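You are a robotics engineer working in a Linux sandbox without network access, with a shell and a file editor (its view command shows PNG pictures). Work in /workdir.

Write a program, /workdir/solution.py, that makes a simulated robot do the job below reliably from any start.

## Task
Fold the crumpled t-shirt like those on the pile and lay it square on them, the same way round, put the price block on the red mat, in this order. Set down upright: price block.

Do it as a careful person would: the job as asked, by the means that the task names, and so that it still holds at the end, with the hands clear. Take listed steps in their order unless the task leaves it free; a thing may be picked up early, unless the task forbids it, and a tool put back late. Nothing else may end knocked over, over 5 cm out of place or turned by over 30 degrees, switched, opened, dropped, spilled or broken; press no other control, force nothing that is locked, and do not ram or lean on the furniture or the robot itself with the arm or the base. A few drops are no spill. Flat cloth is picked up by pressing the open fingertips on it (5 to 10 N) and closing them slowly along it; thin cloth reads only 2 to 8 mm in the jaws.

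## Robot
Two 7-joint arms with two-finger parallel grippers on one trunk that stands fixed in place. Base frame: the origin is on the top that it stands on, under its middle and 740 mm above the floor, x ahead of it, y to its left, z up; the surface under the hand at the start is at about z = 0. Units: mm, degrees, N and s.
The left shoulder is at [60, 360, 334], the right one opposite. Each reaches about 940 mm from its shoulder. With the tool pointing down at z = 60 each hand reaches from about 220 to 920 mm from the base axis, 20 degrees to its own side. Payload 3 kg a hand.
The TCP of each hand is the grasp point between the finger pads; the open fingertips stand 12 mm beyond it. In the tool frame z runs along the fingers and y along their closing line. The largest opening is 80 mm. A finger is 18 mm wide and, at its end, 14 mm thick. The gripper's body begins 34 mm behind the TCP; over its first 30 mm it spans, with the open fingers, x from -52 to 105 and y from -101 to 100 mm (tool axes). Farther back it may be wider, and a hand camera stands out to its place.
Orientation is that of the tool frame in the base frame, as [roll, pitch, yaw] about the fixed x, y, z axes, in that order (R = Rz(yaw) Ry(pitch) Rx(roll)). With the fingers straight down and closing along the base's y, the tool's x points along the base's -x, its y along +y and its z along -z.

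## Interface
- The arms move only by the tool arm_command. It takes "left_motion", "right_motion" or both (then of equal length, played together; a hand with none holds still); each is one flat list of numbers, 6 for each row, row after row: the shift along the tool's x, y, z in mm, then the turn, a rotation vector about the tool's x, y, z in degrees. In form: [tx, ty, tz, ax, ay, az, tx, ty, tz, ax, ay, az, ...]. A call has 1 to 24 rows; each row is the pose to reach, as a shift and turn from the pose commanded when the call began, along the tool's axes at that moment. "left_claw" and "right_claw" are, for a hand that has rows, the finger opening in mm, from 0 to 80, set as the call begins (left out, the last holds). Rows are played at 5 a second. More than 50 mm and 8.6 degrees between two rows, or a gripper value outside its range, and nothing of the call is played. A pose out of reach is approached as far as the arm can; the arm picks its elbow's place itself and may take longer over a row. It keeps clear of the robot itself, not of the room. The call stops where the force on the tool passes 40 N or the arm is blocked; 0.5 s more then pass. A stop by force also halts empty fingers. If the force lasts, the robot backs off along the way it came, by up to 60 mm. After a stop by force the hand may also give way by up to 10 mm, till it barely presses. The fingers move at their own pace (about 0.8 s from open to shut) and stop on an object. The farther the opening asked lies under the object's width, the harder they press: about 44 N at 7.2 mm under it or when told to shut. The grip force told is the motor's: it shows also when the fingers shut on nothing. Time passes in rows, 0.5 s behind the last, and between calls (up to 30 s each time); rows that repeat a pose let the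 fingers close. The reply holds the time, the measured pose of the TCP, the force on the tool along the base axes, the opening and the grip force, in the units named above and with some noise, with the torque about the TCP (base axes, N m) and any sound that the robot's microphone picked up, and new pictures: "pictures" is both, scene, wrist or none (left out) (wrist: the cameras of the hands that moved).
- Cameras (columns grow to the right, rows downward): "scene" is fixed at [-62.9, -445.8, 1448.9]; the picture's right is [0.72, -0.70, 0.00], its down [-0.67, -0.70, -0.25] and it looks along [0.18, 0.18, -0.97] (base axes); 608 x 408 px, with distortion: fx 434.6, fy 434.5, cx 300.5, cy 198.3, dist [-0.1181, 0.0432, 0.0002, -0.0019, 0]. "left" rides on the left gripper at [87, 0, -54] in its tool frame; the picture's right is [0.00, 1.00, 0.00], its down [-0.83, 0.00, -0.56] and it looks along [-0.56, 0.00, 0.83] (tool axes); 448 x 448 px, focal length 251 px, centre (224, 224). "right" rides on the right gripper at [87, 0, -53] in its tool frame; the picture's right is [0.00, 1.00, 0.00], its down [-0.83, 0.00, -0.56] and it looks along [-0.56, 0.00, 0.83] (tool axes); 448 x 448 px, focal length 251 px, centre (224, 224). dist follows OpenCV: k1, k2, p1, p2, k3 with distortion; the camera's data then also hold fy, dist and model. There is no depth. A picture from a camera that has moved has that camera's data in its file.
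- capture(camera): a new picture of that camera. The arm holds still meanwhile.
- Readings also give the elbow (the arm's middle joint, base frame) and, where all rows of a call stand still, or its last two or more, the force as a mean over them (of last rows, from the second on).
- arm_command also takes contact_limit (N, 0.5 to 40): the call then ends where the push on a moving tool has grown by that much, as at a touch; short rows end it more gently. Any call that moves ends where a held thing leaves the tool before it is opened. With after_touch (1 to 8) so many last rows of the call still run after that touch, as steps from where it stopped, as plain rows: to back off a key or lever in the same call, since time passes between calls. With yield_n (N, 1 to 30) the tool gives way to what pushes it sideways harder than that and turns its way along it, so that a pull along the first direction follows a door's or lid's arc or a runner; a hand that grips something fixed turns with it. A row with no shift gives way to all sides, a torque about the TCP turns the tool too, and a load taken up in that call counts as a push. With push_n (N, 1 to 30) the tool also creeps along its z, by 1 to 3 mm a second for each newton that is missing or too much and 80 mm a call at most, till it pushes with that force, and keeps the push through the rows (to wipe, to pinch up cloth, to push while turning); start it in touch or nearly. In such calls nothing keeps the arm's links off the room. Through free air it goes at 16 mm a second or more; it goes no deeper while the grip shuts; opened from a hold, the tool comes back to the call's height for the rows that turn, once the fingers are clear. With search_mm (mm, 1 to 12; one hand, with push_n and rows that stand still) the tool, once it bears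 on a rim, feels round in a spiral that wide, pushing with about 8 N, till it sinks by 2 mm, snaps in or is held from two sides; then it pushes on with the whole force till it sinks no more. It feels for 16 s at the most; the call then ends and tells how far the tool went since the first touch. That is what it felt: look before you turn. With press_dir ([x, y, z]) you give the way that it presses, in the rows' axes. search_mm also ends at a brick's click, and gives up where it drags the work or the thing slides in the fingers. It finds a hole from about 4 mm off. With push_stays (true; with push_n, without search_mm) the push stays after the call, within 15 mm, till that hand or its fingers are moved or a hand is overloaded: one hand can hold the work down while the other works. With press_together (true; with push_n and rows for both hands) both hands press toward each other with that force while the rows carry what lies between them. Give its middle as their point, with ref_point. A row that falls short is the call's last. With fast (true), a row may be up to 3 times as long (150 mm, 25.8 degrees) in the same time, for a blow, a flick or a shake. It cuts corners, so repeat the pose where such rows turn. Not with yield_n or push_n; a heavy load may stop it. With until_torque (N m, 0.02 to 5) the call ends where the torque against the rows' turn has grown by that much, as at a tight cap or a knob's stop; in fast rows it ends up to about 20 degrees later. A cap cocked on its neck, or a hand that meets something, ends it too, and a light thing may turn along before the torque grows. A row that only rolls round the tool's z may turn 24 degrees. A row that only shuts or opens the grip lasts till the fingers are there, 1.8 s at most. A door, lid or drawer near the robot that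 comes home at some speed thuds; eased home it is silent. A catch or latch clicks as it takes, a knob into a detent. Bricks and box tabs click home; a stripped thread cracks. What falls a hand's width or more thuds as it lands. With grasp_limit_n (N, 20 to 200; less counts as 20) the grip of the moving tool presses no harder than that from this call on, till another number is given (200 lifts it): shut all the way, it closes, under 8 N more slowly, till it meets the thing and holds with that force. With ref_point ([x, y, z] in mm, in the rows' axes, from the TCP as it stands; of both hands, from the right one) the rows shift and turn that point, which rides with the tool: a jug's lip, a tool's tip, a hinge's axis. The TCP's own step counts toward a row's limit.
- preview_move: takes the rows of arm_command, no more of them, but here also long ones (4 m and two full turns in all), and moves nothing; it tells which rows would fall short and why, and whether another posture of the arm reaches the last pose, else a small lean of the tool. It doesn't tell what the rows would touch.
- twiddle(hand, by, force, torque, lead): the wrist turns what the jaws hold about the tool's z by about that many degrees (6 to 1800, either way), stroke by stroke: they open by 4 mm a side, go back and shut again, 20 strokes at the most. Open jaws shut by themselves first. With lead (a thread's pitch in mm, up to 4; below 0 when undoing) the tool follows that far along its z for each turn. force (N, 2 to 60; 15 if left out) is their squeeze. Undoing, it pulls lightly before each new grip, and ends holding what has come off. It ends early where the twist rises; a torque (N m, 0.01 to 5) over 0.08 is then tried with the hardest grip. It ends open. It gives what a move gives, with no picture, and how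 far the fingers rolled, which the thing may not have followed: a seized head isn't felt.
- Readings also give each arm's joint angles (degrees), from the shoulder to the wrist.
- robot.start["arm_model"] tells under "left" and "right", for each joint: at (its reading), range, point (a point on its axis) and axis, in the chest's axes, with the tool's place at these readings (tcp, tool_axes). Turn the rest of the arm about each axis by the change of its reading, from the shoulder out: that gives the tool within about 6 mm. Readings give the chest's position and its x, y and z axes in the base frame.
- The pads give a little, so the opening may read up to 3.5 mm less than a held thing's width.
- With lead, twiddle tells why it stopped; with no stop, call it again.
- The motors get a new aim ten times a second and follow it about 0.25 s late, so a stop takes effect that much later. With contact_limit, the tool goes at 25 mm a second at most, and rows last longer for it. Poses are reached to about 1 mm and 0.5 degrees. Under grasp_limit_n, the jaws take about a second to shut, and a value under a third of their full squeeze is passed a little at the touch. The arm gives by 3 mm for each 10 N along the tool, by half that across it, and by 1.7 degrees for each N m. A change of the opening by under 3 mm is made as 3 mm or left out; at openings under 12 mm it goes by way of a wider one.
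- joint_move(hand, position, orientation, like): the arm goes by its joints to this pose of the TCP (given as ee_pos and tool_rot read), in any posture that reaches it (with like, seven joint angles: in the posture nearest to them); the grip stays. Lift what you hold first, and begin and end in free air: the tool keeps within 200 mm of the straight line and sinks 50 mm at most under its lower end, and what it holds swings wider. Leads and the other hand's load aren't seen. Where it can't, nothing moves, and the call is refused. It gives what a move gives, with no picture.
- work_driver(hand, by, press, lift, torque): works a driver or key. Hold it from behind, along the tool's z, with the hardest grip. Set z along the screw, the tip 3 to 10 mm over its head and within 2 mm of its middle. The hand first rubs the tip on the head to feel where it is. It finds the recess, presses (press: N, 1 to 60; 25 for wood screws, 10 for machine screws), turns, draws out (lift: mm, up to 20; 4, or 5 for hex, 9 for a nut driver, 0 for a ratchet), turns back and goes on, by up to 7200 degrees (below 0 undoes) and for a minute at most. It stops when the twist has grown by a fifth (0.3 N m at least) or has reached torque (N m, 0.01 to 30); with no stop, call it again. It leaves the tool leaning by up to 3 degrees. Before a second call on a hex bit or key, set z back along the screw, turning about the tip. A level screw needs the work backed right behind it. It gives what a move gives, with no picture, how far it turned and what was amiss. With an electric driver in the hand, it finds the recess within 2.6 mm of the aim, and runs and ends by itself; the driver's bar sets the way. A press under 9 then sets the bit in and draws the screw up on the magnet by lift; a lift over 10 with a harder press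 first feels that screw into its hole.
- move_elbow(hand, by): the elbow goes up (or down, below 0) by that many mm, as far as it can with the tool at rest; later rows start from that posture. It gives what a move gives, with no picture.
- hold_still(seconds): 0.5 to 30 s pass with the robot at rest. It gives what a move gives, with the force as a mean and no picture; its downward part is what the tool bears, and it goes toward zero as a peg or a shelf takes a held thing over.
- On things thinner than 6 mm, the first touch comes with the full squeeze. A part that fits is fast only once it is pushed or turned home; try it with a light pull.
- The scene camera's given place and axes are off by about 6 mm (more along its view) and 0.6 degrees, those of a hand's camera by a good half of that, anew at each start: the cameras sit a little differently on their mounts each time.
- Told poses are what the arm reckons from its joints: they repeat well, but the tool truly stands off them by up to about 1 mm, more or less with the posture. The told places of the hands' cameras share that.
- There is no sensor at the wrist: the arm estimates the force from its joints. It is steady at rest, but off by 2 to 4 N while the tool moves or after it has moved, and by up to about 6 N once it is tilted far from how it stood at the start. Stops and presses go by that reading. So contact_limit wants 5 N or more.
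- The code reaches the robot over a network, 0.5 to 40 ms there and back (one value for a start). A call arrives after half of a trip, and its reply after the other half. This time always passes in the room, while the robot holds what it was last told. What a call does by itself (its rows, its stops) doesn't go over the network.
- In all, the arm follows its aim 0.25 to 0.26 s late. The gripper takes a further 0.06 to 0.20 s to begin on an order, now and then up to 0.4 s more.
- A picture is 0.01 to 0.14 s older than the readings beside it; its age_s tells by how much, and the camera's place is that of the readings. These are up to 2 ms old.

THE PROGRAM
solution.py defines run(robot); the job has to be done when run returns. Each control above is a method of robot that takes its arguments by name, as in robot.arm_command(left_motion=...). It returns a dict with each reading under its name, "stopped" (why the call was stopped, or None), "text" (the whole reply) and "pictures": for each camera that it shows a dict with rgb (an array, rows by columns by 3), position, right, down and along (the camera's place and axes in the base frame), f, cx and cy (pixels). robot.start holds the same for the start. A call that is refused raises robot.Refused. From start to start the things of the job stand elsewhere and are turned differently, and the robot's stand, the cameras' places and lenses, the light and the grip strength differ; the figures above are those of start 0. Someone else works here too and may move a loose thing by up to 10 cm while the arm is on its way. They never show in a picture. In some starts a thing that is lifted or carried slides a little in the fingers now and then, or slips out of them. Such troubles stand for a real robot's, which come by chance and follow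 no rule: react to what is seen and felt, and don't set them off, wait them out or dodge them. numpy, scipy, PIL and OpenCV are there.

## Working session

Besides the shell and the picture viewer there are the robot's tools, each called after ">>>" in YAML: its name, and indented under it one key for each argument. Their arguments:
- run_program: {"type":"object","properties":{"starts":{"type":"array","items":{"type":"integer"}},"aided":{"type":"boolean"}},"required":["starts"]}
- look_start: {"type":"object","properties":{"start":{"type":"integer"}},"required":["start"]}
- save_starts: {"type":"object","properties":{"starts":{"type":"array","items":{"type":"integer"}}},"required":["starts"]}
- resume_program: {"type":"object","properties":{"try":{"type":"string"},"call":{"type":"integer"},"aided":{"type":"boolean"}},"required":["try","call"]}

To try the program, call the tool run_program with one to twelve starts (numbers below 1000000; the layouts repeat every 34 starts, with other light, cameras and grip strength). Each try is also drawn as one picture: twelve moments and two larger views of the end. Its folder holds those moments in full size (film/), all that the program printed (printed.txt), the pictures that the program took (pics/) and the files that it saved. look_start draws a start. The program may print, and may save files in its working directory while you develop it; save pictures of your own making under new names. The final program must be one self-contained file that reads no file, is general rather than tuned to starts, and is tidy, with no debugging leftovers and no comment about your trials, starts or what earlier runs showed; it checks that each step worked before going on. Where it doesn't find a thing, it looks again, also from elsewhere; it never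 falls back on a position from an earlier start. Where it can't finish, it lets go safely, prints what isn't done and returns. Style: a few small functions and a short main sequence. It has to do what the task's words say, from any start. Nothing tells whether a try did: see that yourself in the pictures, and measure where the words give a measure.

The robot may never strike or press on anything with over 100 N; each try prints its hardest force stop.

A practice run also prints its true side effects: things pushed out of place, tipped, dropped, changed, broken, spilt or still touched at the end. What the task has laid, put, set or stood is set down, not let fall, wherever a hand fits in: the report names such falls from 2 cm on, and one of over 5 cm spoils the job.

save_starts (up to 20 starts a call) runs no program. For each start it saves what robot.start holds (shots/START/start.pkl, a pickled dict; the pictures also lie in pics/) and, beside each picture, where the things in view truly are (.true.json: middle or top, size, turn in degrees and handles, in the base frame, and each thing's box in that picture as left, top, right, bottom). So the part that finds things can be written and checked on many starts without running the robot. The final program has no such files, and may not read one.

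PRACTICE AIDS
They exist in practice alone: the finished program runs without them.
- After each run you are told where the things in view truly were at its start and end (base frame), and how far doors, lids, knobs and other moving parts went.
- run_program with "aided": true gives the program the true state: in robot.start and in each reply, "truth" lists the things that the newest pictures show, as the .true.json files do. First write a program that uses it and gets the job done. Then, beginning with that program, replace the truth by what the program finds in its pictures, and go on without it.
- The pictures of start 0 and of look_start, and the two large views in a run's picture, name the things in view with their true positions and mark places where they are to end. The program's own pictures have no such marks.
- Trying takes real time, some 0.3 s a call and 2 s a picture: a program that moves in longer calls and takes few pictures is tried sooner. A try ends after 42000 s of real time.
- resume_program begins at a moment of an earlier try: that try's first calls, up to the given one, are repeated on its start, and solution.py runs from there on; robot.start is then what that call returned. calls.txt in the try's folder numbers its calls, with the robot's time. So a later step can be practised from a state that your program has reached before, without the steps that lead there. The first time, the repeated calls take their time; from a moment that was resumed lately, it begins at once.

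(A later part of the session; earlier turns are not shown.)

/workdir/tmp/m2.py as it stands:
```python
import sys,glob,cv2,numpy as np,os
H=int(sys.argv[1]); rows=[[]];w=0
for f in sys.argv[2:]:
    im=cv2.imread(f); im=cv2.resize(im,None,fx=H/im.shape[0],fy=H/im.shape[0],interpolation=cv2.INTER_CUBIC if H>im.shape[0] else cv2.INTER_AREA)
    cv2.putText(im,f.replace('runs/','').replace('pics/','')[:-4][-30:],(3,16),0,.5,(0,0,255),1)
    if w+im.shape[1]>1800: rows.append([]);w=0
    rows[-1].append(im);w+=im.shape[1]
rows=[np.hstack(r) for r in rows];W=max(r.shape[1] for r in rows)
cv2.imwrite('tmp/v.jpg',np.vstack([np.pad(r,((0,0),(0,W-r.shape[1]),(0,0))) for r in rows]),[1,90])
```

```bash
cd /workdir; cut -c1-230 runs/014_start14/log.txt; python3 tmp/m2.py 620 $(ls runs/014_start14/pics/*.png | tail -4) runs/014_start14/film/11*
```

```text
2 arm 4  t=121.0 real=3  l[394 150 400] F[ 2  0 -2] o30.2 r[ 395 -150  400] F[ 1  1 -1] o30.0
3 shot left [([[571, 31, 12], [563, -30, 18], [270, -37, 13], [271, 20, 17]], [158.0, -13.0, 2.0], 0.5, 37.0)]
4 shot right [([[571, 31, 12], [563, -30, 18], [270, -37, 13], [271, 20, 17]], [158.0, -13.0, 2.0], 0.5, 37.0)]
strip [584.   1.] 181.0 181 0.968 432 63 407 [178. -69.] [590. -62.]
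strip [584.   1.] 181.0 181 0.968 432 -71 387 [196.  65.] [568.  72.]
7 arm 10  t=124.5 real=12  l[177  66 124] F[ 0 -1  0] o40.2 r[158 -69 123] F[ 0  0 -1] o40.0
8 arm 6  t=128.3 real=24  l[176  64  23] F[0 0 0] o40.2 r[159 -69  24] F[ 0  1 -1] o40.0
9 arm 6 push_n t=130.0 real=50  l[175  65  16] F[0 0 8] o40.2 r[158 -70  16] F[0 1 8] o40.0
10 arm 4  t=130.6 real=63 stopped in row 1 (left hand): the arm was blocked (arm near the other  l[175  65  17] F[ 0 -1  3] o7.8 r[158 -70  17] F[1 1 4] o1.6
11 shot left [([[561, 27, 12], [551, -33, 17], [255, -39, 13], [257, 20, 18]], [149.0, -10.0, 7.0], 0.49, 36.0)]
12 shot right [([[561, 27, 12], [551, -33, 17], [255, -39, 13], [257, 19, 19]], [149.0, -10.0, 6.0], 0.49, 37.0)]
13 arm 11  t=132.9 real=106 stopped in row 4 (right hand): the held thing left the tool; the comma l[210  65  62] F[ 1  0 -2] o3.2 r[193 -69  62] F[ 0  0 -1] o0.0
```

View /workdir/tmp/v.jpg

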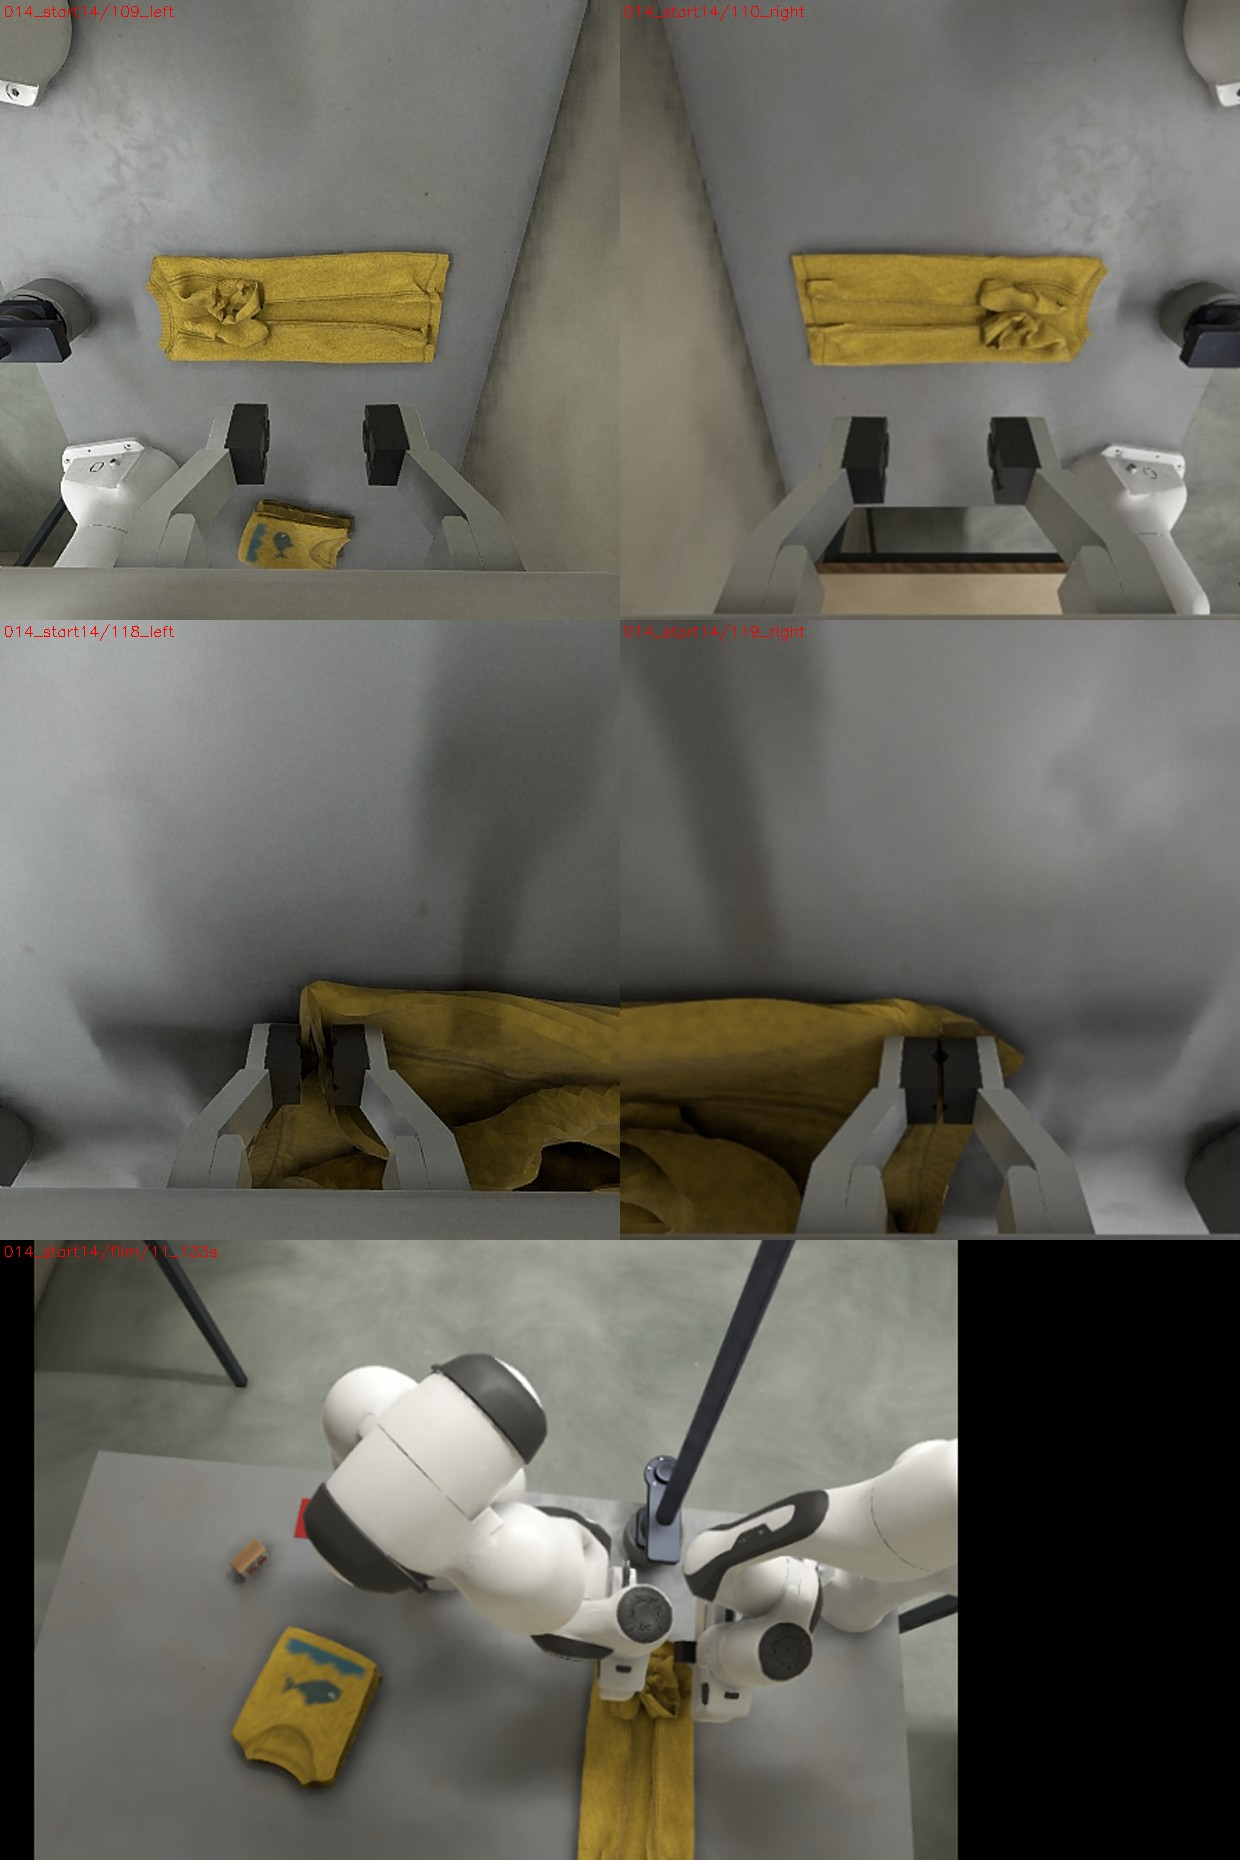

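```bash
cd /workdir; ls; ls dev tmp | head -80; cat dev/mk.sh; cat dev/a_geo.py
```

```text
__pycache__
dev
pics
runs
shots
solution.py
start0
tmp
dev:
a_geo.py
b_see.py
c_steps.py
h_log.py
kin.py
mk.sh
model.py
old
r0.py
r1.py
r2.py

tmp:
a.jpg
k1.py
k2.py
l1.py
l2.py
looks.py
m0.jpg
m1.jpg
m2.jpg
m2.py
mont.py
rect.py
rv.py
t1.py
t2.py
t3.py
v.jpg
#!/bin/sh
# mk.sh runfile : builds solution.py for practice
cd /workdir; cat dev/a_geo.py dev/b_see.py dev/c_steps.py dev/h_log.py "$@" > solution.py; python3 -m py_compile solution.py
"""Fold the crumpled t-shirt, lay it on the pile, and put the price block on the red mat.

A hand's pose is (x, y, z, yaw, lean x, lean y): yaw is the heading that its camera looks toward,
the jaws close across it, and the fingers lean from straight down by so many degrees toward x and y.
"""
from itertools import permutations, product

import cv2
import numpy as np
from numpy.linalg import norm
from scipy import ndimage
from scipy.spatial.transform import Rotation

HANDS = ('left', 'right')
SIDE = {'left': 1, 'right': -1}
SHOULDER = {hand: np.array([60.0, 360.0 * SIDE[hand]]) for hand in HANDS}
POLE = np.zeros(2)      # the camera pole on the robot's trunk
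TIP = 12                # mm from the TCP to the fingertips
LEVER = 3.7             # mm that the wrist moves aside for each degree of lean
FINGER_ROW = 288        # the hand's own fingers fill a wrist picture from this row on


class Failed(Exception):
    """A step did not work."""


# ---------------------------------------------------------------- geometry

def way(angle):
    return np.array([np.cos(np.radians(angle)), np.sin(np.radians(angle))])


def heading(vector):
    return np.degrees(np.arctan2(vector[1], vector[0]))


def wrap(angle):
    return (angle + 180) % 360 - 180


class Frame:
    """Axes on the table: s runs toward the heading `angle`, t to the left of it."""

    def __init__(self, origin, angle):
        self.origin, self.angle = np.array(origin, float), angle
        self.axes = np.array([way(angle), way(angle + 90)])

    def at(self, s, t=0.0):
        return self.origin + np.array([s, t]) @ self.axes

    def of(self, points):
        return (points - self.origin) @ self.axes.T


def rotation(pose):
    upright = Rotation.from_euler('xyz', [180, 0, 180 + pose[3]], degrees=True)
    return Rotation.from_rotvec([pose[5], -pose[4], 0], degrees=True) * upright


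def raised(pose, by):
    return pose + [0, 0, by, 0, 0, 0]


def twist(hand, pose):
    """How far the wrist is turned from the middle of its range."""
    return pose[3] - heading(pose[:2] - SHOULDER[hand]) + 45 * SIDE[hand]


def wrist_turn(hand, xy, yaw):
    """The yaw equal to `yaw` that lies nearest the middle of the wrist's range at xy."""
    return yaw - 360 * round(twist(hand, np.r_[xy, 0, yaw]) / 360)


def ring(point, centre, least, most=np.inf):
    """The nearest place to `point` that is between least and most from `centre`."""
    distance = norm(point - centre) + 1e-9
    return centre + (point - centre) * np.clip(distance, least, most) / distance


def leaned(poses, level=False):
    """Lean the hands so that their wrists are in reach and clear of the pole and of each other.

    With `level` no lean along a closing line is added, so that both fingertips still reach the table.
    """
    wrists = {hand: pose[:2] - LEVER * pose[4:] for hand, pose in poses.items()}
    for _ in range(40):
        for hand, pose in poses.items():
            wrist = wrists[hand]
            for other in set(poses) - {hand}:
                wrist = (wrist + ring(wrist, wrists[other], 165)) / 2
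            wrist = ring(wrist, POLE, 175)
            near = np.interp(pose[2], [15, 100, 200, 300, 400], [315, 335, 320, 265, 170])
            wrist = ring(wrist, SHOULDER[hand], near, np.interp(pose[2], [200, 450, 550], [775, 710, 660]))
            if level:
                closing = way(pose[3] + 90)
                aside, asked = (wrist - pose[:2]) @ closing, -LEVER * pose[4:] @ closing
                wrist = wrist + closing * (np.clip(aside, min(asked, 0), max(asked, 0)) - aside)
            wrists[hand] = ring(wrist, pose[:2], 0, 40 * LEVER)
    return {hand: np.r_[pose[:4], (pose[:2] - wrists[hand]) / LEVER] for hand, pose in poses.items()}


def divided(stations, step):
    """Rows through the stations (each a pose for every hand), at most `step` mm and 8 degrees apart."""
    rows = []
    for a, b in zip(stations, stations[1:]):
        count = max(max(norm(b[h][:3] - a[h][:3]) / step, norm(b[h][3:] - a[h][3:]) / 7.5, 1) for h in b)
        count = int(np.ceil(count))
        rows += [{h: a[h] + (b[h] - a[h]) * i / count for h in b} for i in range(1, count + 1)]
    return rows


def swing(start, goal):
    """Stations from start to goal through free air, round the shoulders, rising early and sinking late."""
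    stations = []
    for part in (0.25, 0.5, 0.75):
        poses = {}
        for hand, b in goal.items():
            a = start[hand]
            out = [pose[:2] - SHOULDER[hand] for pose in (a, b)]
            pose = a + (b - a) * part
            radius, angle = ((1 - part) * f(out[0]) + part * f(out[1]) for f in (norm, heading))
            pose[:2] = SHOULDER[hand] + radius * way(angle)
            pose[0] = min(pose[0], max(a[0], b[0], 420))
            pose[2] += abs(b[2] - a[2]) * part * (1 - part)
            poses[hand] = pose
        stations.append(leaned(poses))
    return stations + [goal]


def rest(hand):
    return np.array([330, 640 * SIDE[hand], 480, -90 * SIDE[hand], 0, 15 * SIDE[hand]], float)


def over(station, by=100):
    return leaned({hand: raised(pose, by) for hand, pose in station.items()})


# ---------------------------------------------------------------- the arms

class Arms:
    def __init__(self, robot):
        self.robot, self.reading = robot, robot.start

    def pose(self, hand):
        turn = Rotation.from_euler('xyz', self.reading[hand + '_tool_rot'], degrees=True)
        fingers = turn.apply([0, 0, 1])
        lean = way(heading(fingers)) * np.degrees(np.arccos(np.clip(-fingers[2], -1, 1)))
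        upright = Rotation.from_rotvec([-lean[1], lean[0], 0], degrees=True) * turn
        place = np.array(self.reading[hand + '_ee_pos'], float)
        return np.r_[place, wrist_turn(hand, place[:2], heading(upright.apply([-1, 0, 0]))), lean]

    def poses(self, hands=HANDS):
        return {hand: self.pose(hand) for hand in hands}

    def opening(self, hand):
        return self.reading[hand + '_opening']

    def motions(self, rows):
        """The rows as arm_command takes them: shifts and turns along the tools' present axes."""
        result = {}
        for hand, now in self.poses(rows[0]).items():
            back = rotation(now).inv()
            result[hand + '_motion'] = [float(value) for row in rows for value in (
                *back.apply(row[hand][:3] - now[:3]), *(back * rotation(row[hand])).as_rotvec(degrees=True))]
        return result

    def can(self, stations):
        return 'short' not in self.robot.preview_move(**self.motions(stations))['text']

    def play(self, rows, claw=None, **options):
        """Play the rows; tell whether the hands got to the last one."""
        claws = {} if claw is None else {hand + '_claw': float(claw) for hand in rows[0]}
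        for first in range(0, len(rows), 24):
            part = rows[first:first + 24]
            self.reading = self.robot.arm_command(**self.motions(part), **claws, **options)
            if self.reading['stopped'] or any(norm(self.pose(h)[:3] - p[:3]) > 12 for h, p in part[-1].items()):
                return False
        return True

    def move(self, stations, step=45, **options):
        if not self.play(divided([self.poses(stations[0])] + stations, step), **options):
            raise Failed('an arm did not get there: %s' % (self.reading['stopped'] or 'out of reach'))

    def route(self, goal, then=()):
        """Stations to the goal from which the stations `then` can be followed, or None. An idle hand goes to rest."""
        idle = {hand: rest(hand) for hand in HANDS}
        goal, now = {**idle, **goal}, self.poses()
        wide = {h: np.r_[SHOULDER[h] + 370 * way(12 * SIDE[h]), 420, pose[3], 0, 0] for h, pose in goal.items()}
        for hand, pose in wide.items():
            pose[3] += np.clip(0, *(np.array([-150, 150]) - twist(hand, pose)))
        for stations in (swing(now, goal), swing(now, wide)[1::2] + swing(wide, goal)):
            if self.can(stations + [{**idle, **station} for station in then]):
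                return stations

    def travel(self, goal, **options):
        stations = self.route(goal)
        if stations is None:
            raise Failed('there is no free way for the arms')
        self.move(stations, **options)

    def jaws(self, hands, width, **options):
        self.play([self.poses(hands)], claw=width, **options)

    def plan(self, tracks, hands=HANDS):
        """Share out tracks among the hands and return the stations of the best way that the arms can follow.

        A track is a list of (x, y, z, closing direction, lean toward it); the hand pinches at its first point.
        """
        options = []
        for chosen in permutations(hands, len(tracks)):
            for flips in product((90, -90), repeat=len(tracks)):
                yaws = [wrist_turn(h, np.array(t[0][:2]), t[0][3] + f) - t[0][3] for h, t, f in zip(chosen, tracks, flips)]
                stations = [leaned({h: np.r_[p[:3], p[3] + yaw, p[4] * way(p[3])] for h, p, yaw in zip(chosen, points, yaws)},
                                   level=not i) for i, points in enumerate(zip(*tracks))]
                options.append((self.effort(stations), stations))
        for effort, stations in sorted(options, key=lambda option: option[0]):
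            if effort < 1000 and self.route(over(stations[0]), stations):
                return stations
        raise Failed('the arms cannot reach there')

    def effort(self, stations):
        """How awkward a way is; 1000 or more where a wrist runs out of turn or a hand's body would touch the table."""
        total = 0
        for hand, first in stations[0].items():
            way_of = np.array([station[hand] for station in stations])
            total += 1000 * (max(abs(twist(hand, p)) for p in way_of) > 158 or first[4:] @ way(first[3]) > 16)
            total += norm(first[4:]) + norm(way_of[:, 4:], axis=1).max() + 0.05 * abs(first[3] - self.pose(hand)[3])
            total += 0.04 * norm(first[:2] - SHOULDER[hand])
        return total
```

```bash
cd /workdir; cat dev/b_see.py; cat dev/c_steps.py
```

```text
# ---------------------------------------------------------------- seeing

def balanced(picture):
    """The picture's colours as floats, with the grey of the table made neutral."""
    rgb = picture['rgb'].astype(np.float32) + 1
    grey = rgb[:FINGER_ROW][(rgb.min(2) > 0.75 * rgb.max(2))[:FINGER_ROW]]
    white = np.median(grey, axis=0) if len(grey) > 2000 else np.ones(3, np.float32)
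    return rgb * (white.mean() / white / 256)


def project(picture, points):
    offset = points - np.array(picture['position'])
    depth = np.maximum(offset @ np.array(picture['along']), 1e-3)
    return [(picture['f'] * (offset @ np.array(picture[axis])) / depth + picture[centre]).astype(np.float32)
            for axis, centre in (('right', 'cx'), ('down', 'cy'))]


class Plan:
    """Wrist pictures laid flat on a grid round `centre`, each cell from the camera that sees it most steeply."""

    def __init__(self, pictures, centre, half, cell=2.0, z=3.0):
        self.cell, self.pictures = cell, pictures
        axes = [np.arange(-extent, extent, cell) for extent in np.broadcast_to(half, 2)]
        self.xy = np.stack(np.meshgrid(*axes, indexing='ij'), axis=-1) + centre
        self.rgb, least = np.zeros(self.xy.shape[:2] + (3,), np.float32), np.full(self.xy.shape[:2], np.inf)
        for picture in pictures:
            rgb, seen = self.laid(picture, balanced(picture), z)
            slant = norm(self.xy - picture['position'][:2], axis=2) / picture['position'][2]
            better = seen & (slant < least)
            self.rgb[better], least[better] = rgb[better], slant[better]
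        self.seen = np.isfinite(least)
        self.hue, self.saturation, self.value = cv2.split(cv2.cvtColor(self.rgb, cv2.COLOR_RGB2HSV))

    def laid(self, picture, image, z):
        u, v = project(picture, np.dstack([self.xy, np.broadcast_to(z, self.xy.shape[:2])]))
        return cv2.remap(image, u, v, cv2.INTER_LINEAR), (u > 0) & (u < image.shape[1] - 1) & (v > 0) & (v < FINGER_ROW)

    def colour(self, low, high, saturation):
        return ((self.hue - low) % 360 < high - low) & (self.saturation > saturation) & (self.value > 0.05)

    def printed(self):
        return self.colour(150, 215, 0.2)

    def cloth(self):
        yellow = self.colour(36, 65, 0.42)
        near = ndimage.distance_transform_edt(~yellow) * self.cell < 25
        return ndimage.binary_fill_holes(ndimage.binary_closing(yellow | (self.colour(36, 215, 0.22) & self.printed() & near)))

    def blobs(self, mask, least):
        """The mask's connected parts of at least `least` square mm, largest first."""
        labels, count = ndimage.label(ndimage.binary_opening(mask))
        parts = sorted((labels == k for k in range(1, count + 1)), key=np.sum, reverse=True)
        return [part for part in parts if part.sum() * self.cell ** 2 >= least]

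    def nearest(self, mask, place, least):
        """The part of the mask, of at least `least` square mm, whose middle is nearest to `place`."""
        parts = self.blobs(mask, least)
        if not parts:
            raise Failed('it is not where it was seen before')
        return min(parts, key=lambda part: norm(self.xy[part].mean(axis=0) - place))

    def heights(self, top=90):
        """The height of every cell, from the parallax between the first two pictures."""
        greys = [np.log(balanced(picture)[:, :, :2].mean(axis=2)) for picture in self.pictures[:2]]
        fine = [np.tanh(12 * (cv2.GaussianBlur(g, None, 0.7) - cv2.GaussianBlur(g, None, 3))) for g in greys]
        levels, window, scores = np.arange(-6.0, top, 1.5), 5 / self.cell, []
        for z in levels:
            a, b = (self.laid(picture, image, z)[0] for picture, image in zip(self.pictures, fine))
            ab, aa, bb = (cv2.GaussianBlur(term, None, window) for term in (a * b, a * a, b * b))
            scores.append(ab / np.sqrt(aa * bb + 1e-6))
        return ndimage.median_filter(levels[np.argmax(scores, axis=0)], 3)


def box(points):
    """The smallest rectangle round the points: a frame at its middle along its longer side, its length and width."""
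    centre, size, angle = cv2.minAreaRect(points.astype(np.float32))
    return Frame(centre, angle + 90 * (size[1] > size[0])), max(size), min(size)


def hem_frame(points, angle, depth, cell):
    """A frame in the middle of the cloth's square end, facing about `angle`; its width, and how square it is."""
    best = None
    for turn in np.arange(-40, 40.5, 0.5):
        frame = Frame((0, 0), angle + turn)
        st = frame.of(points)
        start = np.partition(st[:, 0], 20)[20]
        across = st[st[:, 0] < start + depth, 1]
        low, high = np.percentile(across, [0.3, 99.7])
        fill = len(across) * cell ** 2 / (depth * (high - low + 2 * cell))
        if best is None or fill > best[2]:
            best = Frame(frame.at(start, (low + high) / 2), frame.angle), high - low + 2 * cell, fill
    return best


def edge(st, along, at, sign, band=10):
    """How far the points st reach toward `sign` across the axis `along`, at the place `at` on that axis."""
    near = st[abs(st[:, along] - at) < band, 1 - along]
    if not len(near):
        raise Failed('the shirt does not lie as expected')
    return sign * (np.percentile(sign * near, 99.5) + 1)


# ---------------------------------------------------------------- looking round

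def shots(arms, hands=HANDS):
    return [arms.robot.capture(camera=hand)['pictures'][hand] for hand in hands]


def look(arms, centre, apart=150, z=400):
    """A picture from each hand of the table round `centre`."""
    arms.travel(leaned({h: np.r_[centre + [0, apart * SIDE[h]], z, -90 * SIDE[h], 0, 8 * SIDE[h]] for h in HANDS}))
    return shots(arms)


def nearer(place):
    return 'left' if place[1] > 0 else 'right'


def overhead(arms, centre, z=290, hand=None):
    """Two pictures from side by side, straight above `centre`, by the nearer hand."""
    hand = hand or nearer(centre)
    out = heading(way(heading(centre - SHOULDER[hand])) + way(heading(centre - POLE)))
    pictures = []
    for side in (-40, 40):
        xy = Frame(centre, out).at(34, side)
        arms.travel(leaned({hand: np.r_[xy, z, wrist_turn(hand, xy, out), -16 * way(out)]}))
        pictures += shots(arms, [hand])
    return pictures


def survey(arms):
    """A coarse plan of all the table."""
    arms.travel({}, claw=60)
    return Plan(shots(arms) + look(arms, np.array([330, 0]), 230, 450), (260, 0), (360, 920), cell=4, z=20)


class Folded(Frame):
    """A folded shirt: a frame at its middle that faces its collar, its length, width and the height of its top."""

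    def __init__(self, plan, mask, top):
        frame, self.length, self.width = box(plan.xy[mask])
        marks = plan.xy[mask & plan.printed()]
        if len(marks) * plan.cell ** 2 < 500:
            raise Failed('no print shows on the folded shirt')
        super().__init__(frame.origin, wrap(frame.angle + 180 * (frame.of(marks.mean(axis=0))[0] > 0)))
        self.top = top

    def covers(self, points, margin):
        return np.all(abs(self.of(points)) < np.array([self.length, self.width]) / 2 + margin, axis=-1)


def measure_folded(arms, centre, hand=None):
    pictures = overhead(arms, centre, 330, hand)
    plan = Plan(pictures, centre, 190, z=40)
    top = np.median(plan.heights(110)[plan.nearest(plan.cloth(), centre, 15000)])
    plan = Plan(pictures, centre, 190, z=top - 8)
    return Folded(plan, plan.nearest(plan.cloth(), centre, 15000), top)


def find_shirts(arms):
    """The pile, and the middle of the loose shirt."""
    plan = survey(arms)
    blobs = plan.blobs(plan.cloth(), 15000)
    if len(blobs) < 2:
        raise Failed('the pile and the shirt are not both in sight')
    blobs.sort(key=lambda blob: -(blob & plan.printed()).sum() * (blob.sum() * plan.cell ** 2 / np.prod(box(plan.xy[blob])[1:])) ** 4)
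    return measure_folded(arms, plan.xy[blobs[0]].mean(axis=0)), plan.xy[max(blobs[1:], key=np.sum)].mean(axis=0)


def outline(arms, bench, pile):
    """The points of the table that the shirt covers."""
    plan = Plan(look(arms, bench.at(200)), bench.at(200), 380)
    return plan.xy[plan.nearest(plan.cloth() & ~pile.covers(plan.xy, 25), bench.at(200), 15000)]


# ---------------------------------------------------------------- handling cloth

def point(xy, z, closing, tilt=0):
    return np.r_[xy, z, closing, tilt]


def pinch(arms, station, width, shift=None):
    """Press the open fingertips on the cloth and close them; the hands move by `shift` meanwhile."""
    hands = list(station)
    arms.travel(over(station), claw=width)
    arms.move([{h: raised(pose, by) for h, pose in station.items()} for by in (55, 20, 6, 0)])
    arms.play([station] * int(max(pose[2] for pose in station.values()) / 3.5), push_n=8)
    start = arms.poses(hands)
    shut = {h: pose + np.r_[np.zeros(2) if shift is None else shift, 0, 0, 0, 0] for h, pose in start.items()}
    arms.play(divided([start, shut], 12) + [shut] * 2, claw=0)
    check_hold(arms, hands)


def check_hold(arms, hands):
    if min(arms.opening(hand) for hand in hands) < 1.2:
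        raise Failed('the cloth is not in the jaws')


def release(arms, hands, width):
    start = arms.poses(hands)
    arms.play([start] * 2 + divided([start, over(start)], 35), claw=width)


def lead(arms, tracks, width, step=45, slide=True, release_to=None):
    """Pinch the cloth at the tracks' first points, take it along them and let go."""
    stations = arms.plan(tracks)
    shift = way(tracks[0][0][3]) * width / 2 * slide
    pinch(arms, stations[0], width, shift)
    arms.move(stations[1:], step)
    check_hold(arms, stations[0])
    release(arms, stations[0], release_to or width)


def turn_over(start, end, inward, heights, apex, tilts=(0, 0)):
    """A track that takes an edge from `start` over to `end`."""
    return [point(start + (end - start) * (1 - np.cos(np.pi * k)) / 2, np.interp(k, (0, 1), heights) + apex * np.sin(np.pi * k),
                  inward, np.interp(k, (0, 1), tilts)) for k in np.linspace(0, 1, 7)[1:]]


# ---------------------------------------------------------------- the shirt

# Places to fold at: each frame stands at the hem's middle and faces the collar.
BENCHES = [Frame((595, 0), 180), Frame((58, 0), 0), Frame((205, -290), 30), Frame((205, 290), -30)]


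def choose_bench(pile):
    """The first bench that the pile leaves free, and where the folded shirt will face as the pile does."""
    return min(BENCHES, key=lambda bench: (abs(bench.of(pile.origin)[1]) < 280, abs(wrap(bench.angle - pile.angle)) < 90))


def across(sleeves, bench):
    """The sleeves in the order left, right of the bench, and the heading square to the line between them."""
    left, right = sorted(sleeves, key=lambda sleeve: -bench.of(sleeve)[1])
    return left, right, bench.angle + wrap(heading(left - right) - 90 - bench.angle)


def bring_heap(arms, heap, sleeves, bench):
    """Take the whole heap and slide it so that its sleeves lie across the bench."""
    left, right, angle = across(sleeves, bench)
    goal = Frame(bench.at(250), bench.angle).at(*Frame((left + right) / 2, angle).of(heap))
    stations = arms.plan([[point(heap, 30, angle), point(heap, 36, angle), point(goal, 36, bench.angle)]])
    arms.travel(over(stations[0]), claw=80)
    arms.move(stations[:1], 30)
    arms.jaws(stations[0], 0)
    check_hold(arms, stations[0])
    arms.move(stations[1:])
    release(arms, stations[0], 80)
    return goal


def open_out(arms, sleeves, bench):
    """Hang the shirt by its sleeves, pull it wide and lay it down hem first."""
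    left, right, angle = across(sleeves, bench)

    def hang(side, span, places):
        return [point(bench.at(s, side * min(span, most)), z, bench.angle) for s, z, most in places]

    lay = [(140, 305, 300), (180, 265, 300), (310, 110, 300), (315, 60, 200)]
    stations = arms.plan([[point(sleeve, 20, angle), point(sleeve, 150, angle)]
                          + hang(side, 235, [(170, 420, 200), (125, 330, 300)] + lay) for sleeve, side in ((left, 1), (right, -1))])
    hands = list(stations[0])
    pinch(arms, stations[0], 60)
    arms.move(stations[1:4])
    outward = {h: np.r_[side * way(bench.angle + 90), 0, 0, 0, 0] for h, side in zip(hands, (1, -1))}
    arms.play([{h: pose + outward[h] * by for h, pose in stations[3].items()} for by in range(10, 61, 10)], contact_limit=7)
    check_hold(arms, hands)
    slack = norm(np.subtract(*(arms.pose(hand)[:2] for hand in hands))) / 2 - 235 - 12
    arms.move([leaned({h: pose + outward[h] * slack for h, pose in station.items()}) for station in stations[3:]])
    release(arms, hands, 60)


def lay_flat(arms, points, bench):
    """Hang the shirt by its hem and lay it down collar first, its hem at the bench's origin."""
    hem, width, fill = hem_frame(points, bench.angle, 80, 2)
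    log('hem', hem.origin.round(), hem.angle, round(width), round(fill, 3))
    lay = [(470, 430), (435, 402), (330, 330), (90, 90), (45, 48), (25, 26)]
    tracks = []
    for t in (width / 2 - 18, 18 - width / 2):
        grip = edge(hem.of(points), 1, t, -1) + 27
        tracks.append([point(hem.at(s, t), z, hem.angle) for s, z in ((grip - 20, 20), (grip, 250), (grip, 460))]
                      + [point(bench.at(s, t), z, bench.angle) for s, z in lay])
    stations = arms.plan(tracks)
    for pose in [pose for station in stations[-2:] for pose in station.values()]:
        pose[2] += 0.45 * norm(pose[4:])
    pinch(arms, stations[0], 40, 20 * way(hem.angle))
    arms.move(stations[1:4])
    arms.move(stations[3:])
    check_hold(arms, stations[0])
    release(arms, stations[0], 34)


def fold_side(arms, points, hem, side, line):
    """Fold one side of the shirt in, about the line t = `line` of the hem's frame."""
    st = hem.of(points)
    sleeve = max(range(230, int(st[:, 0].max()) - 40, 6), key=lambda s: side * edge(st, 0, s, side, 14) + 0.05 * s)
    inward, tracks = hem.angle - 90 * side, []
    for s in (42, sleeve):
        grip = edge(st, 0, s, side) - 24 * side
        start, end = hem.at(s, grip), hem.at(s, 2 * line - grip + 12 * side)
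        log('  grip', s, round(grip), round(line))
        tracks.append([point(hem.at(s, grip + 18 * side), 21, inward)]
                      + turn_over(start, end, inward, (18, 28), 0.75 * abs(grip - line)))
    lead(arms, tracks, 36, 30, release_to=30)


def fold_half(arms, points, bench, length):
    """Fold the collar end over onto the hem, so that the shirt comes out `length` long."""
    hem, width, fill = hem_frame(points, bench.angle, 300, 2)
    st = hem.of(points)
    tips = np.percentile(st[:, 0], 99.9)
    room = 110 * (norm(hem.origin - POLE) < 400)
    tracks = []
    for side in (1, -1):
        t = edge(st, 0, tips - 50, side) - 18 * side
        grip = edge(st, 1, t, 1) - 26
        start, end = hem.at(room + grip, t), hem.at(room + 2 * (tips - length) - 20 - grip, t)
        log('strip', show(hem), round(width), round(fill, 3), round(tips), round(t), round(grip), start.round(), end.round())
        tracks.append([point(hem.at(grip + 20, t), 24, hem.angle + 180, 8), point(start, 24, hem.angle + 180)]
                      + turn_over(start, end, hem.angle + 180, (24, 34), 135))
    lead(arms, tracks, 40, 35, release_to=44)


def fold_shirt(arms, bench, pile):
    points = outline(arms, bench, pile)
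    hem, width, fill = hem_frame(points, bench.angle, 200, 2)
    log('flat', hem.origin.round(), hem.angle, round(width), round(fill, 3), hem.of(points)[:, 0].max().round())
    half = (pile.width - 16) / 2
    fold_side(arms, points, hem, 1, half)
    points = outline(arms, bench, pile)
    hem, rest_width, fill = hem_frame(points, bench.angle, 200, 2)
    log('one side', hem.origin.round(), hem.angle, round(rest_width), round(fill, 3))
    fold_side(arms, points, hem, -1, (width - rest_width) / 2 - half)
    fold_half(arms, outline(arms, bench, pile), bench, pile.length - 4)


def stack(arms, packet, pile):
    """Pinch the folded shirt's far side, slide it round the arm's foot and draw it up onto the pile."""
    side = -np.sign(pile.of(packet.origin)[1])
    shoulder = SHOULDER[nearer(pile.origin)]
    ends = [frame.origin - shoulder for frame in (packet, pile)]
    grip, track = side * (packet.width / 2 - 48), []
    for part in np.linspace(0, 1, 13)[1:]:
        radius, angle = ((1 - part) * f(ends[0]) + part * f(ends[1]) for f in (norm, heading))
        middle = shoulder + radius * way(angle)
        middle[0] = min(middle[0], max(280, (1 - part) * packet.origin[0] + part * pile.origin[0]))
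        frame = Frame(middle, packet.angle + part * wrap(pile.angle - packet.angle))
        z = np.interp(norm(middle - pile.origin), [0, 60, 230, 330], [pile.top + 32, pile.top + 65, pile.top + 70, 45])
        track.append(point(frame.at(0, grip), z, frame.angle - 90 * side, 12))
    lead(arms, [[point(packet.at(0, grip + 30 * side), 42, packet.angle - 90 * side, 12)] + track], 60, 35)
```

```bash
cd /workdir; cat dev/h_log.py; cat dev/r1.py; cat dev/r2.py; cat tmp/t1.py tmp/looks.py tmp/m2.py
```

```text
# ---------------------------------------------------------------- harness
import time, pickle, json
LOG = open('log.txt', 'w')
def log(*a): print(*a, file=LOG, flush=True)
class Spy:
    def __init__(s, robot):
        s.r = robot; s.start = robot.start; s.Refused = robot.Refused; s.t0 = time.time(); s.n = 0; s.truth = {}
        s.note(robot.start)
        if 'left_ee_pos' not in s.start: s.start = s.hold_still(seconds=0.5)
    def note(s, rep):
        for t in rep.get('truth') or []:
            s.truth[t['name'] + (str(int(t['centre'][2] > 20)) if 'folded' in t['name'] else '')] = t
    def __getattr__(s, name):
        def call(**kw):
            rep = getattr(s.r, name)(**kw); s.n += 1; s.note(rep)
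            if name == 'preview_move':
                if 'short' in rep['text']: log(s.n, 'preview', rep['text'][:200].replace('\n', ' | '))
            elif name == 'capture':
                t = [t for t in rep.get('truth') or [] if t['name'] == 'yellow t-shirt']
                log(s.n, 'shot', kw['camera'], [(np.array(k['own_corners']).astype(int).tolist(), k['neck'], k['lies_open'], k['top_z']) for k in t])
            else:
                rows = max([len(v) // 6 for k, v in kw.items() if 'motion' in k] + [0])
                log(s.n, name[:3], rows, ','.join(k for k in kw if 'motion' not in k and 'claw' not in k), 't=%.1f' % rep['time_s'], 'real=%.0f' % (time.time() - s.t0), (rep.get('stopped') or '')[:70],
                    *['%s%s F%s o%s' % (h[0], np.round(rep[h + '_ee_pos']).astype(int), np.round(rep[h + '_contact_force']).astype(int), rep[h + '_opening']) for h in HANDS])
                extra = [l for l in rep['text'].split('\n') if not l.startswith(('left_', 'right_', 'chest', 'time_s', 'stopped', 'left joints', 'right joints', 'stops so far'))]
                if extra: log('    ', str(extra)[:300])
            return rep
        return call
def true_sleeves(t):
    z = lambda p: complex(p[0], p[1])
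    a, b = z(t['own_corners'][2]), z(t['own_corners'][3]); A, B = complex(137, -206), complex(145, -22)
    return [np.array([w.real, w.imag]) for w in (a + (w - A) * (b - a) / (B - A) for w in (complex(120, -8), complex(128, -212)))]
def show(f): return '%s %.1f' % (f.origin.round(), f.angle) + (' %.0fx%.0f top %.0f' % (f.length, f.width, f.top) if hasattr(f, 'top') else '')
def run(robot):
    robot = Spy(robot); arms = Arms(robot)
    pile, heap = find_shirts(arms)
    bench = choose_bench(pile)
    log('pile', show(pile), 'heap', heap.round(), 'bench', show(bench), {k: (v.get('centre'), v.get('yaw')) for k, v in robot.truth.items()})
    overhead(arms, heap)
    heap = bring_heap(arms, heap, true_sleeves(robot.truth['yellow t-shirt']), bench)
    overhead(arms, heap)
    open_out(arms, true_sleeves(robot.truth['yellow t-shirt']), bench)
    lay_flat(arms, outline(arms, bench, pile), bench)
    fold_shirt(arms, bench, pile)
    points = outline(arms, bench, pile)
    packet = measure_folded(arms, points.mean(axis=0), nearer(pile.origin))
    log('packet', show(packet))
    stack(arms, packet, pile)
    overhead(arms, pile.origin, 330)
    overhead(arms, np.array(robot.truth['price block']['centre'][:2]), 200)
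def fake_pile(x, y, a):
    p = Folded.__new__(Folded); Frame.__init__(p, (x, y), a); p.length, p.width, p.top = 225, 186, 42; return p
def side_view(arms, hand, at, azim, dist=170, z=110):
    """The hand looks at `at` from the side, toward the heading azim."""
    xy = np.array(at, float) - dist * way(azim)
    try:
        arms.travel({hand: np.r_[xy, z, wrist_turn(hand, xy, azim), 22 * way(azim)]}); shots(arms, [hand])
    except Failed as e: log('no side view', e)
def run(robot):
    robot = Spy(robot); arms = Arms(robot)
    pile = fake_pile(352, -546, -16); bench = BENCHES[0]
    points = outline(arms, bench, pile)
    mv = arms.move
    def move(stations, step=45, **kw):
        if len(stations) == 7 and step == 35:
            shots(arms); mv(stations[:4], step); shots(arms); mv(stations[4:], step); shots(arms)
        else: mv(stations, step, **kw)
    arms.move = move
    fold_half(arms, points, bench, 221)
    arms.move = mv
    packet = measure_folded(arms, np.array([490., 0]), 'right')
    log('packet', show(packet))
    side_view(arms, 'right', packet.at(0, -60), 90)
    side_view(arms, 'left', packet.at(0, 60), -90)
import sys,json,glob
exec(open('dev/a_geo.py').read()); exec(open('dev/b_see.py').read())
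def load(f):
    p=json.load(open(f[:-4]+'.json')); p={k:np.array(v) if isinstance(v,list) else v for k,v in p.items()}
    p['rgb']=cv2.imread(f)[:,:,::-1]; return p
def show(pl,mask=None,k=1):
    im=np.clip(pl.rgb*255,0,255).astype(np.uint8)[:,:,::-1].copy()
    if mask is not None: im[mask&~ndimage.binary_erosion(mask)]=(255,0,0)
    return cv2.resize(im[::-1,::-1],None,fx=k,fy=k,interpolation=cv2.INTER_CUBIC)
def px(pl,p,k=1): return (int(((pl.xy[-1,-1,1]-p[1])/pl.cell+.5)*k),int(((pl.xy[-1,-1,0]-p[0])/pl.cell+.5)*k))
def sheet(ims,W=1900,name='tmp/v.jpg'):
    rows=[[]];w=0
    for im in ims:
        if w+im.shape[1]>W and rows[-1]: rows.append([]);w=0
        rows[-1].append(im);w+=im.shape[1]
    rows=[np.hstack([np.pad(i,((0,max(j.shape[0] for j in r)-i.shape[0]),(0,0),(0,0))) for i in r]) for r in rows];W=max(r.shape[1] for r in rows)
    cv2.imwrite(name,np.vstack([np.pad(r,((0,0),(0,W-r.shape[1]),(0,0))) for r in rows]),[1,88])
if __name__=='__main__':
  import time
  for f,d in (('011_start13/pics/021_left',80),('011_start14/pics/021_left',80),('011_start19/pics/021_left',80),('009_start14/pics/062_left',230),('009_start14/pics/079_left',230)):
    t=time.time(); pl=Plan([load('runs/'+f+'.png')],(400,0),350); m=pl.blobs(pl.cloth(),5000)[0]
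    fr,w,fill=hem_frame(pl.xy[m],180,d,2); print(fr.origin.round(),fr.angle,round(w),round(fill,3),round(time.time()-t,2))
# looks.py run... : every pair of pictures laid flat
exec(open('tmp/t1.py').read().split("if __name__")[0])
ims=[]; skip=int(sys.argv[1]); K=float(sys.argv[2])
for r in sys.argv[3:]:
    fs=[f for f in sorted(glob.glob(f'runs/{r}/pics/*.png')) if '/000_' not in f and 'scene' not in f]
    for a,b in list(zip(fs[::2],fs[1::2]))[skip:]:
        P=[load(a),load(b)]; two=a[-8:]!=b[-8:]
        c=np.mean([p['position'][:2] for p in P],0)
        if not two: c=c+35*way(heading(P[0]['down']))
        half=290 if two else 190
        pl=Plan(P,c,half,cell=half/150/K,z=4 if two else 30); im=show(pl)
        for x in range(-100,800,100):
            for y in range(-900,1000,100): cv2.circle(im,px(pl,(x,y)),1,(0,0,255),-1)
        cv2.putText(im,'%s %s (%d,%d)'%(r[:3]+r[9:],a.split('/')[-1][:3],*c),(4,14),0,.45,(255,255,255),1); ims.append(im)
sheet(ims,1920)
import sys,glob,cv2,numpy as np,os
H=int(sys.argv[1]); rows=[[]];w=0
for f in sys.argv[2:]:
    im=cv2.imread(f); im=cv2.resize(im,None,fx=H/im.shape[0],fy=H/im.shape[0],interpolation=cv2.INTER_CUBIC if H>im.shape[0] else cv2.INTER_AREA)
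    cv2.putText(im,f.replace('runs/','').replace('pics/','')[:-4][-30:],(3,16),0,.5,(0,0,255),1)
    if w+im.shape[1]>1800: rows.append([]);w=0
    rows[-1].append(im);w+=im.shape[1]
rows=[np.hstack(r) for r in rows];W=max(r.shape[1] for r in rows)
cv2.imwrite('tmp/v.jpg',np.vstack([np.pad(r,((0,0),(0,W-r.shape[1]),(0,0))) for r in rows]),[1,90])
```

```bash
cd /workdir; ls runs | tail -20; ls runs/014*; ls runs/014*/pics; cat runs/014*/log.txt | cut -c1-260; ls start0/pics; ls shots | head -50; nproc
```

```text
007_start19
007_start8
008_start13
008_start14
008_start19
009_start14
010_start14
011_start0
011_start13
011_start14
011_start16
011_start19
011_start8
012_start2
012_start4
012_start9
013_start14
013_start29
013_start5
014_start14
calls.txt
film
film.png
log.txt
pics
printed.txt
solution.py
105_right.json
105_right.png
109_left.json
109_left.png
110_right.json
110_right.png
118_left.json
118_left.png
119_right.json
119_right.png
2 arm 4  t=121.0 real=3  l[394 150 400] F[ 2  0 -2] o30.2 r[ 395 -150  400] F[ 1  1 -1] o30.0
3 shot left [([[571, 31, 12], [563, -30, 18], [270, -37, 13], [271, 20, 17]], [158.0, -13.0, 2.0], 0.5, 37.0)]
4 shot right [([[571, 31, 12], [563, -30, 18], [270, -37, 13], [271, 20, 17]], [158.0, -13.0, 2.0], 0.5, 37.0)]
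strip [584.   1.] 181.0 181 0.968 432 63 407 [178. -69.] [590. -62.]
strip [584.   1.] 181.0 181 0.968 432 -71 387 [196.  65.] [568.  72.]
7 arm 10  t=124.5 real=12  l[177  66 124] F[ 0 -1  0] o40.2 r[158 -69 123] F[ 0  0 -1] o40.0
8 arm 6  t=128.3 real=24  l[176  64  23] F[0 0 0] o40.2 r[159 -69  24] F[ 0  1 -1] o40.0
9 arm 6 push_n t=130.0 real=50  l[175  65  16] F[0 0 8] o40.2 r[158 -70  16] F[0 1 8] o40.0
10 arm 4  t=130.6 real=63 stopped in row 1 (left hand): the arm was blocked (arm near the other  l[175  65  17] F[ 0 -1  3] o7.8 r[158 -70  17] F[1 1 4] o1.6
11 shot left [([[561, 27, 12], [551, -33, 17], [255, -39, 13], [257, 20, 18]], [149.0, -10.0, 7.0], 0.49, 36.0)]
12 shot right [([[561, 27, 12], [551, -33, 17], [255, -39, 13], [257, 19, 19]], [149.0, -10.0, 6.0], 0.49, 37.0)]
13 arm 11  t=132.9 real=106 stopped in row 4 (right hand): the held thing left the tool; the comma l[210  65  62] F[ 1  0 -2] o3.2 r[193 -69  62] F[ 0  0 -1] o0.0
000_left.json
000_left.png
000_right.json
000_right.png
000_scene.json
000_scene.png
0
1
10
11
12
13
14
15
16
17
18
19
2
20
21
22
23
24
25
26
27
28
29
3
30
31
32
33
4
5
6
7
8
9
2
```

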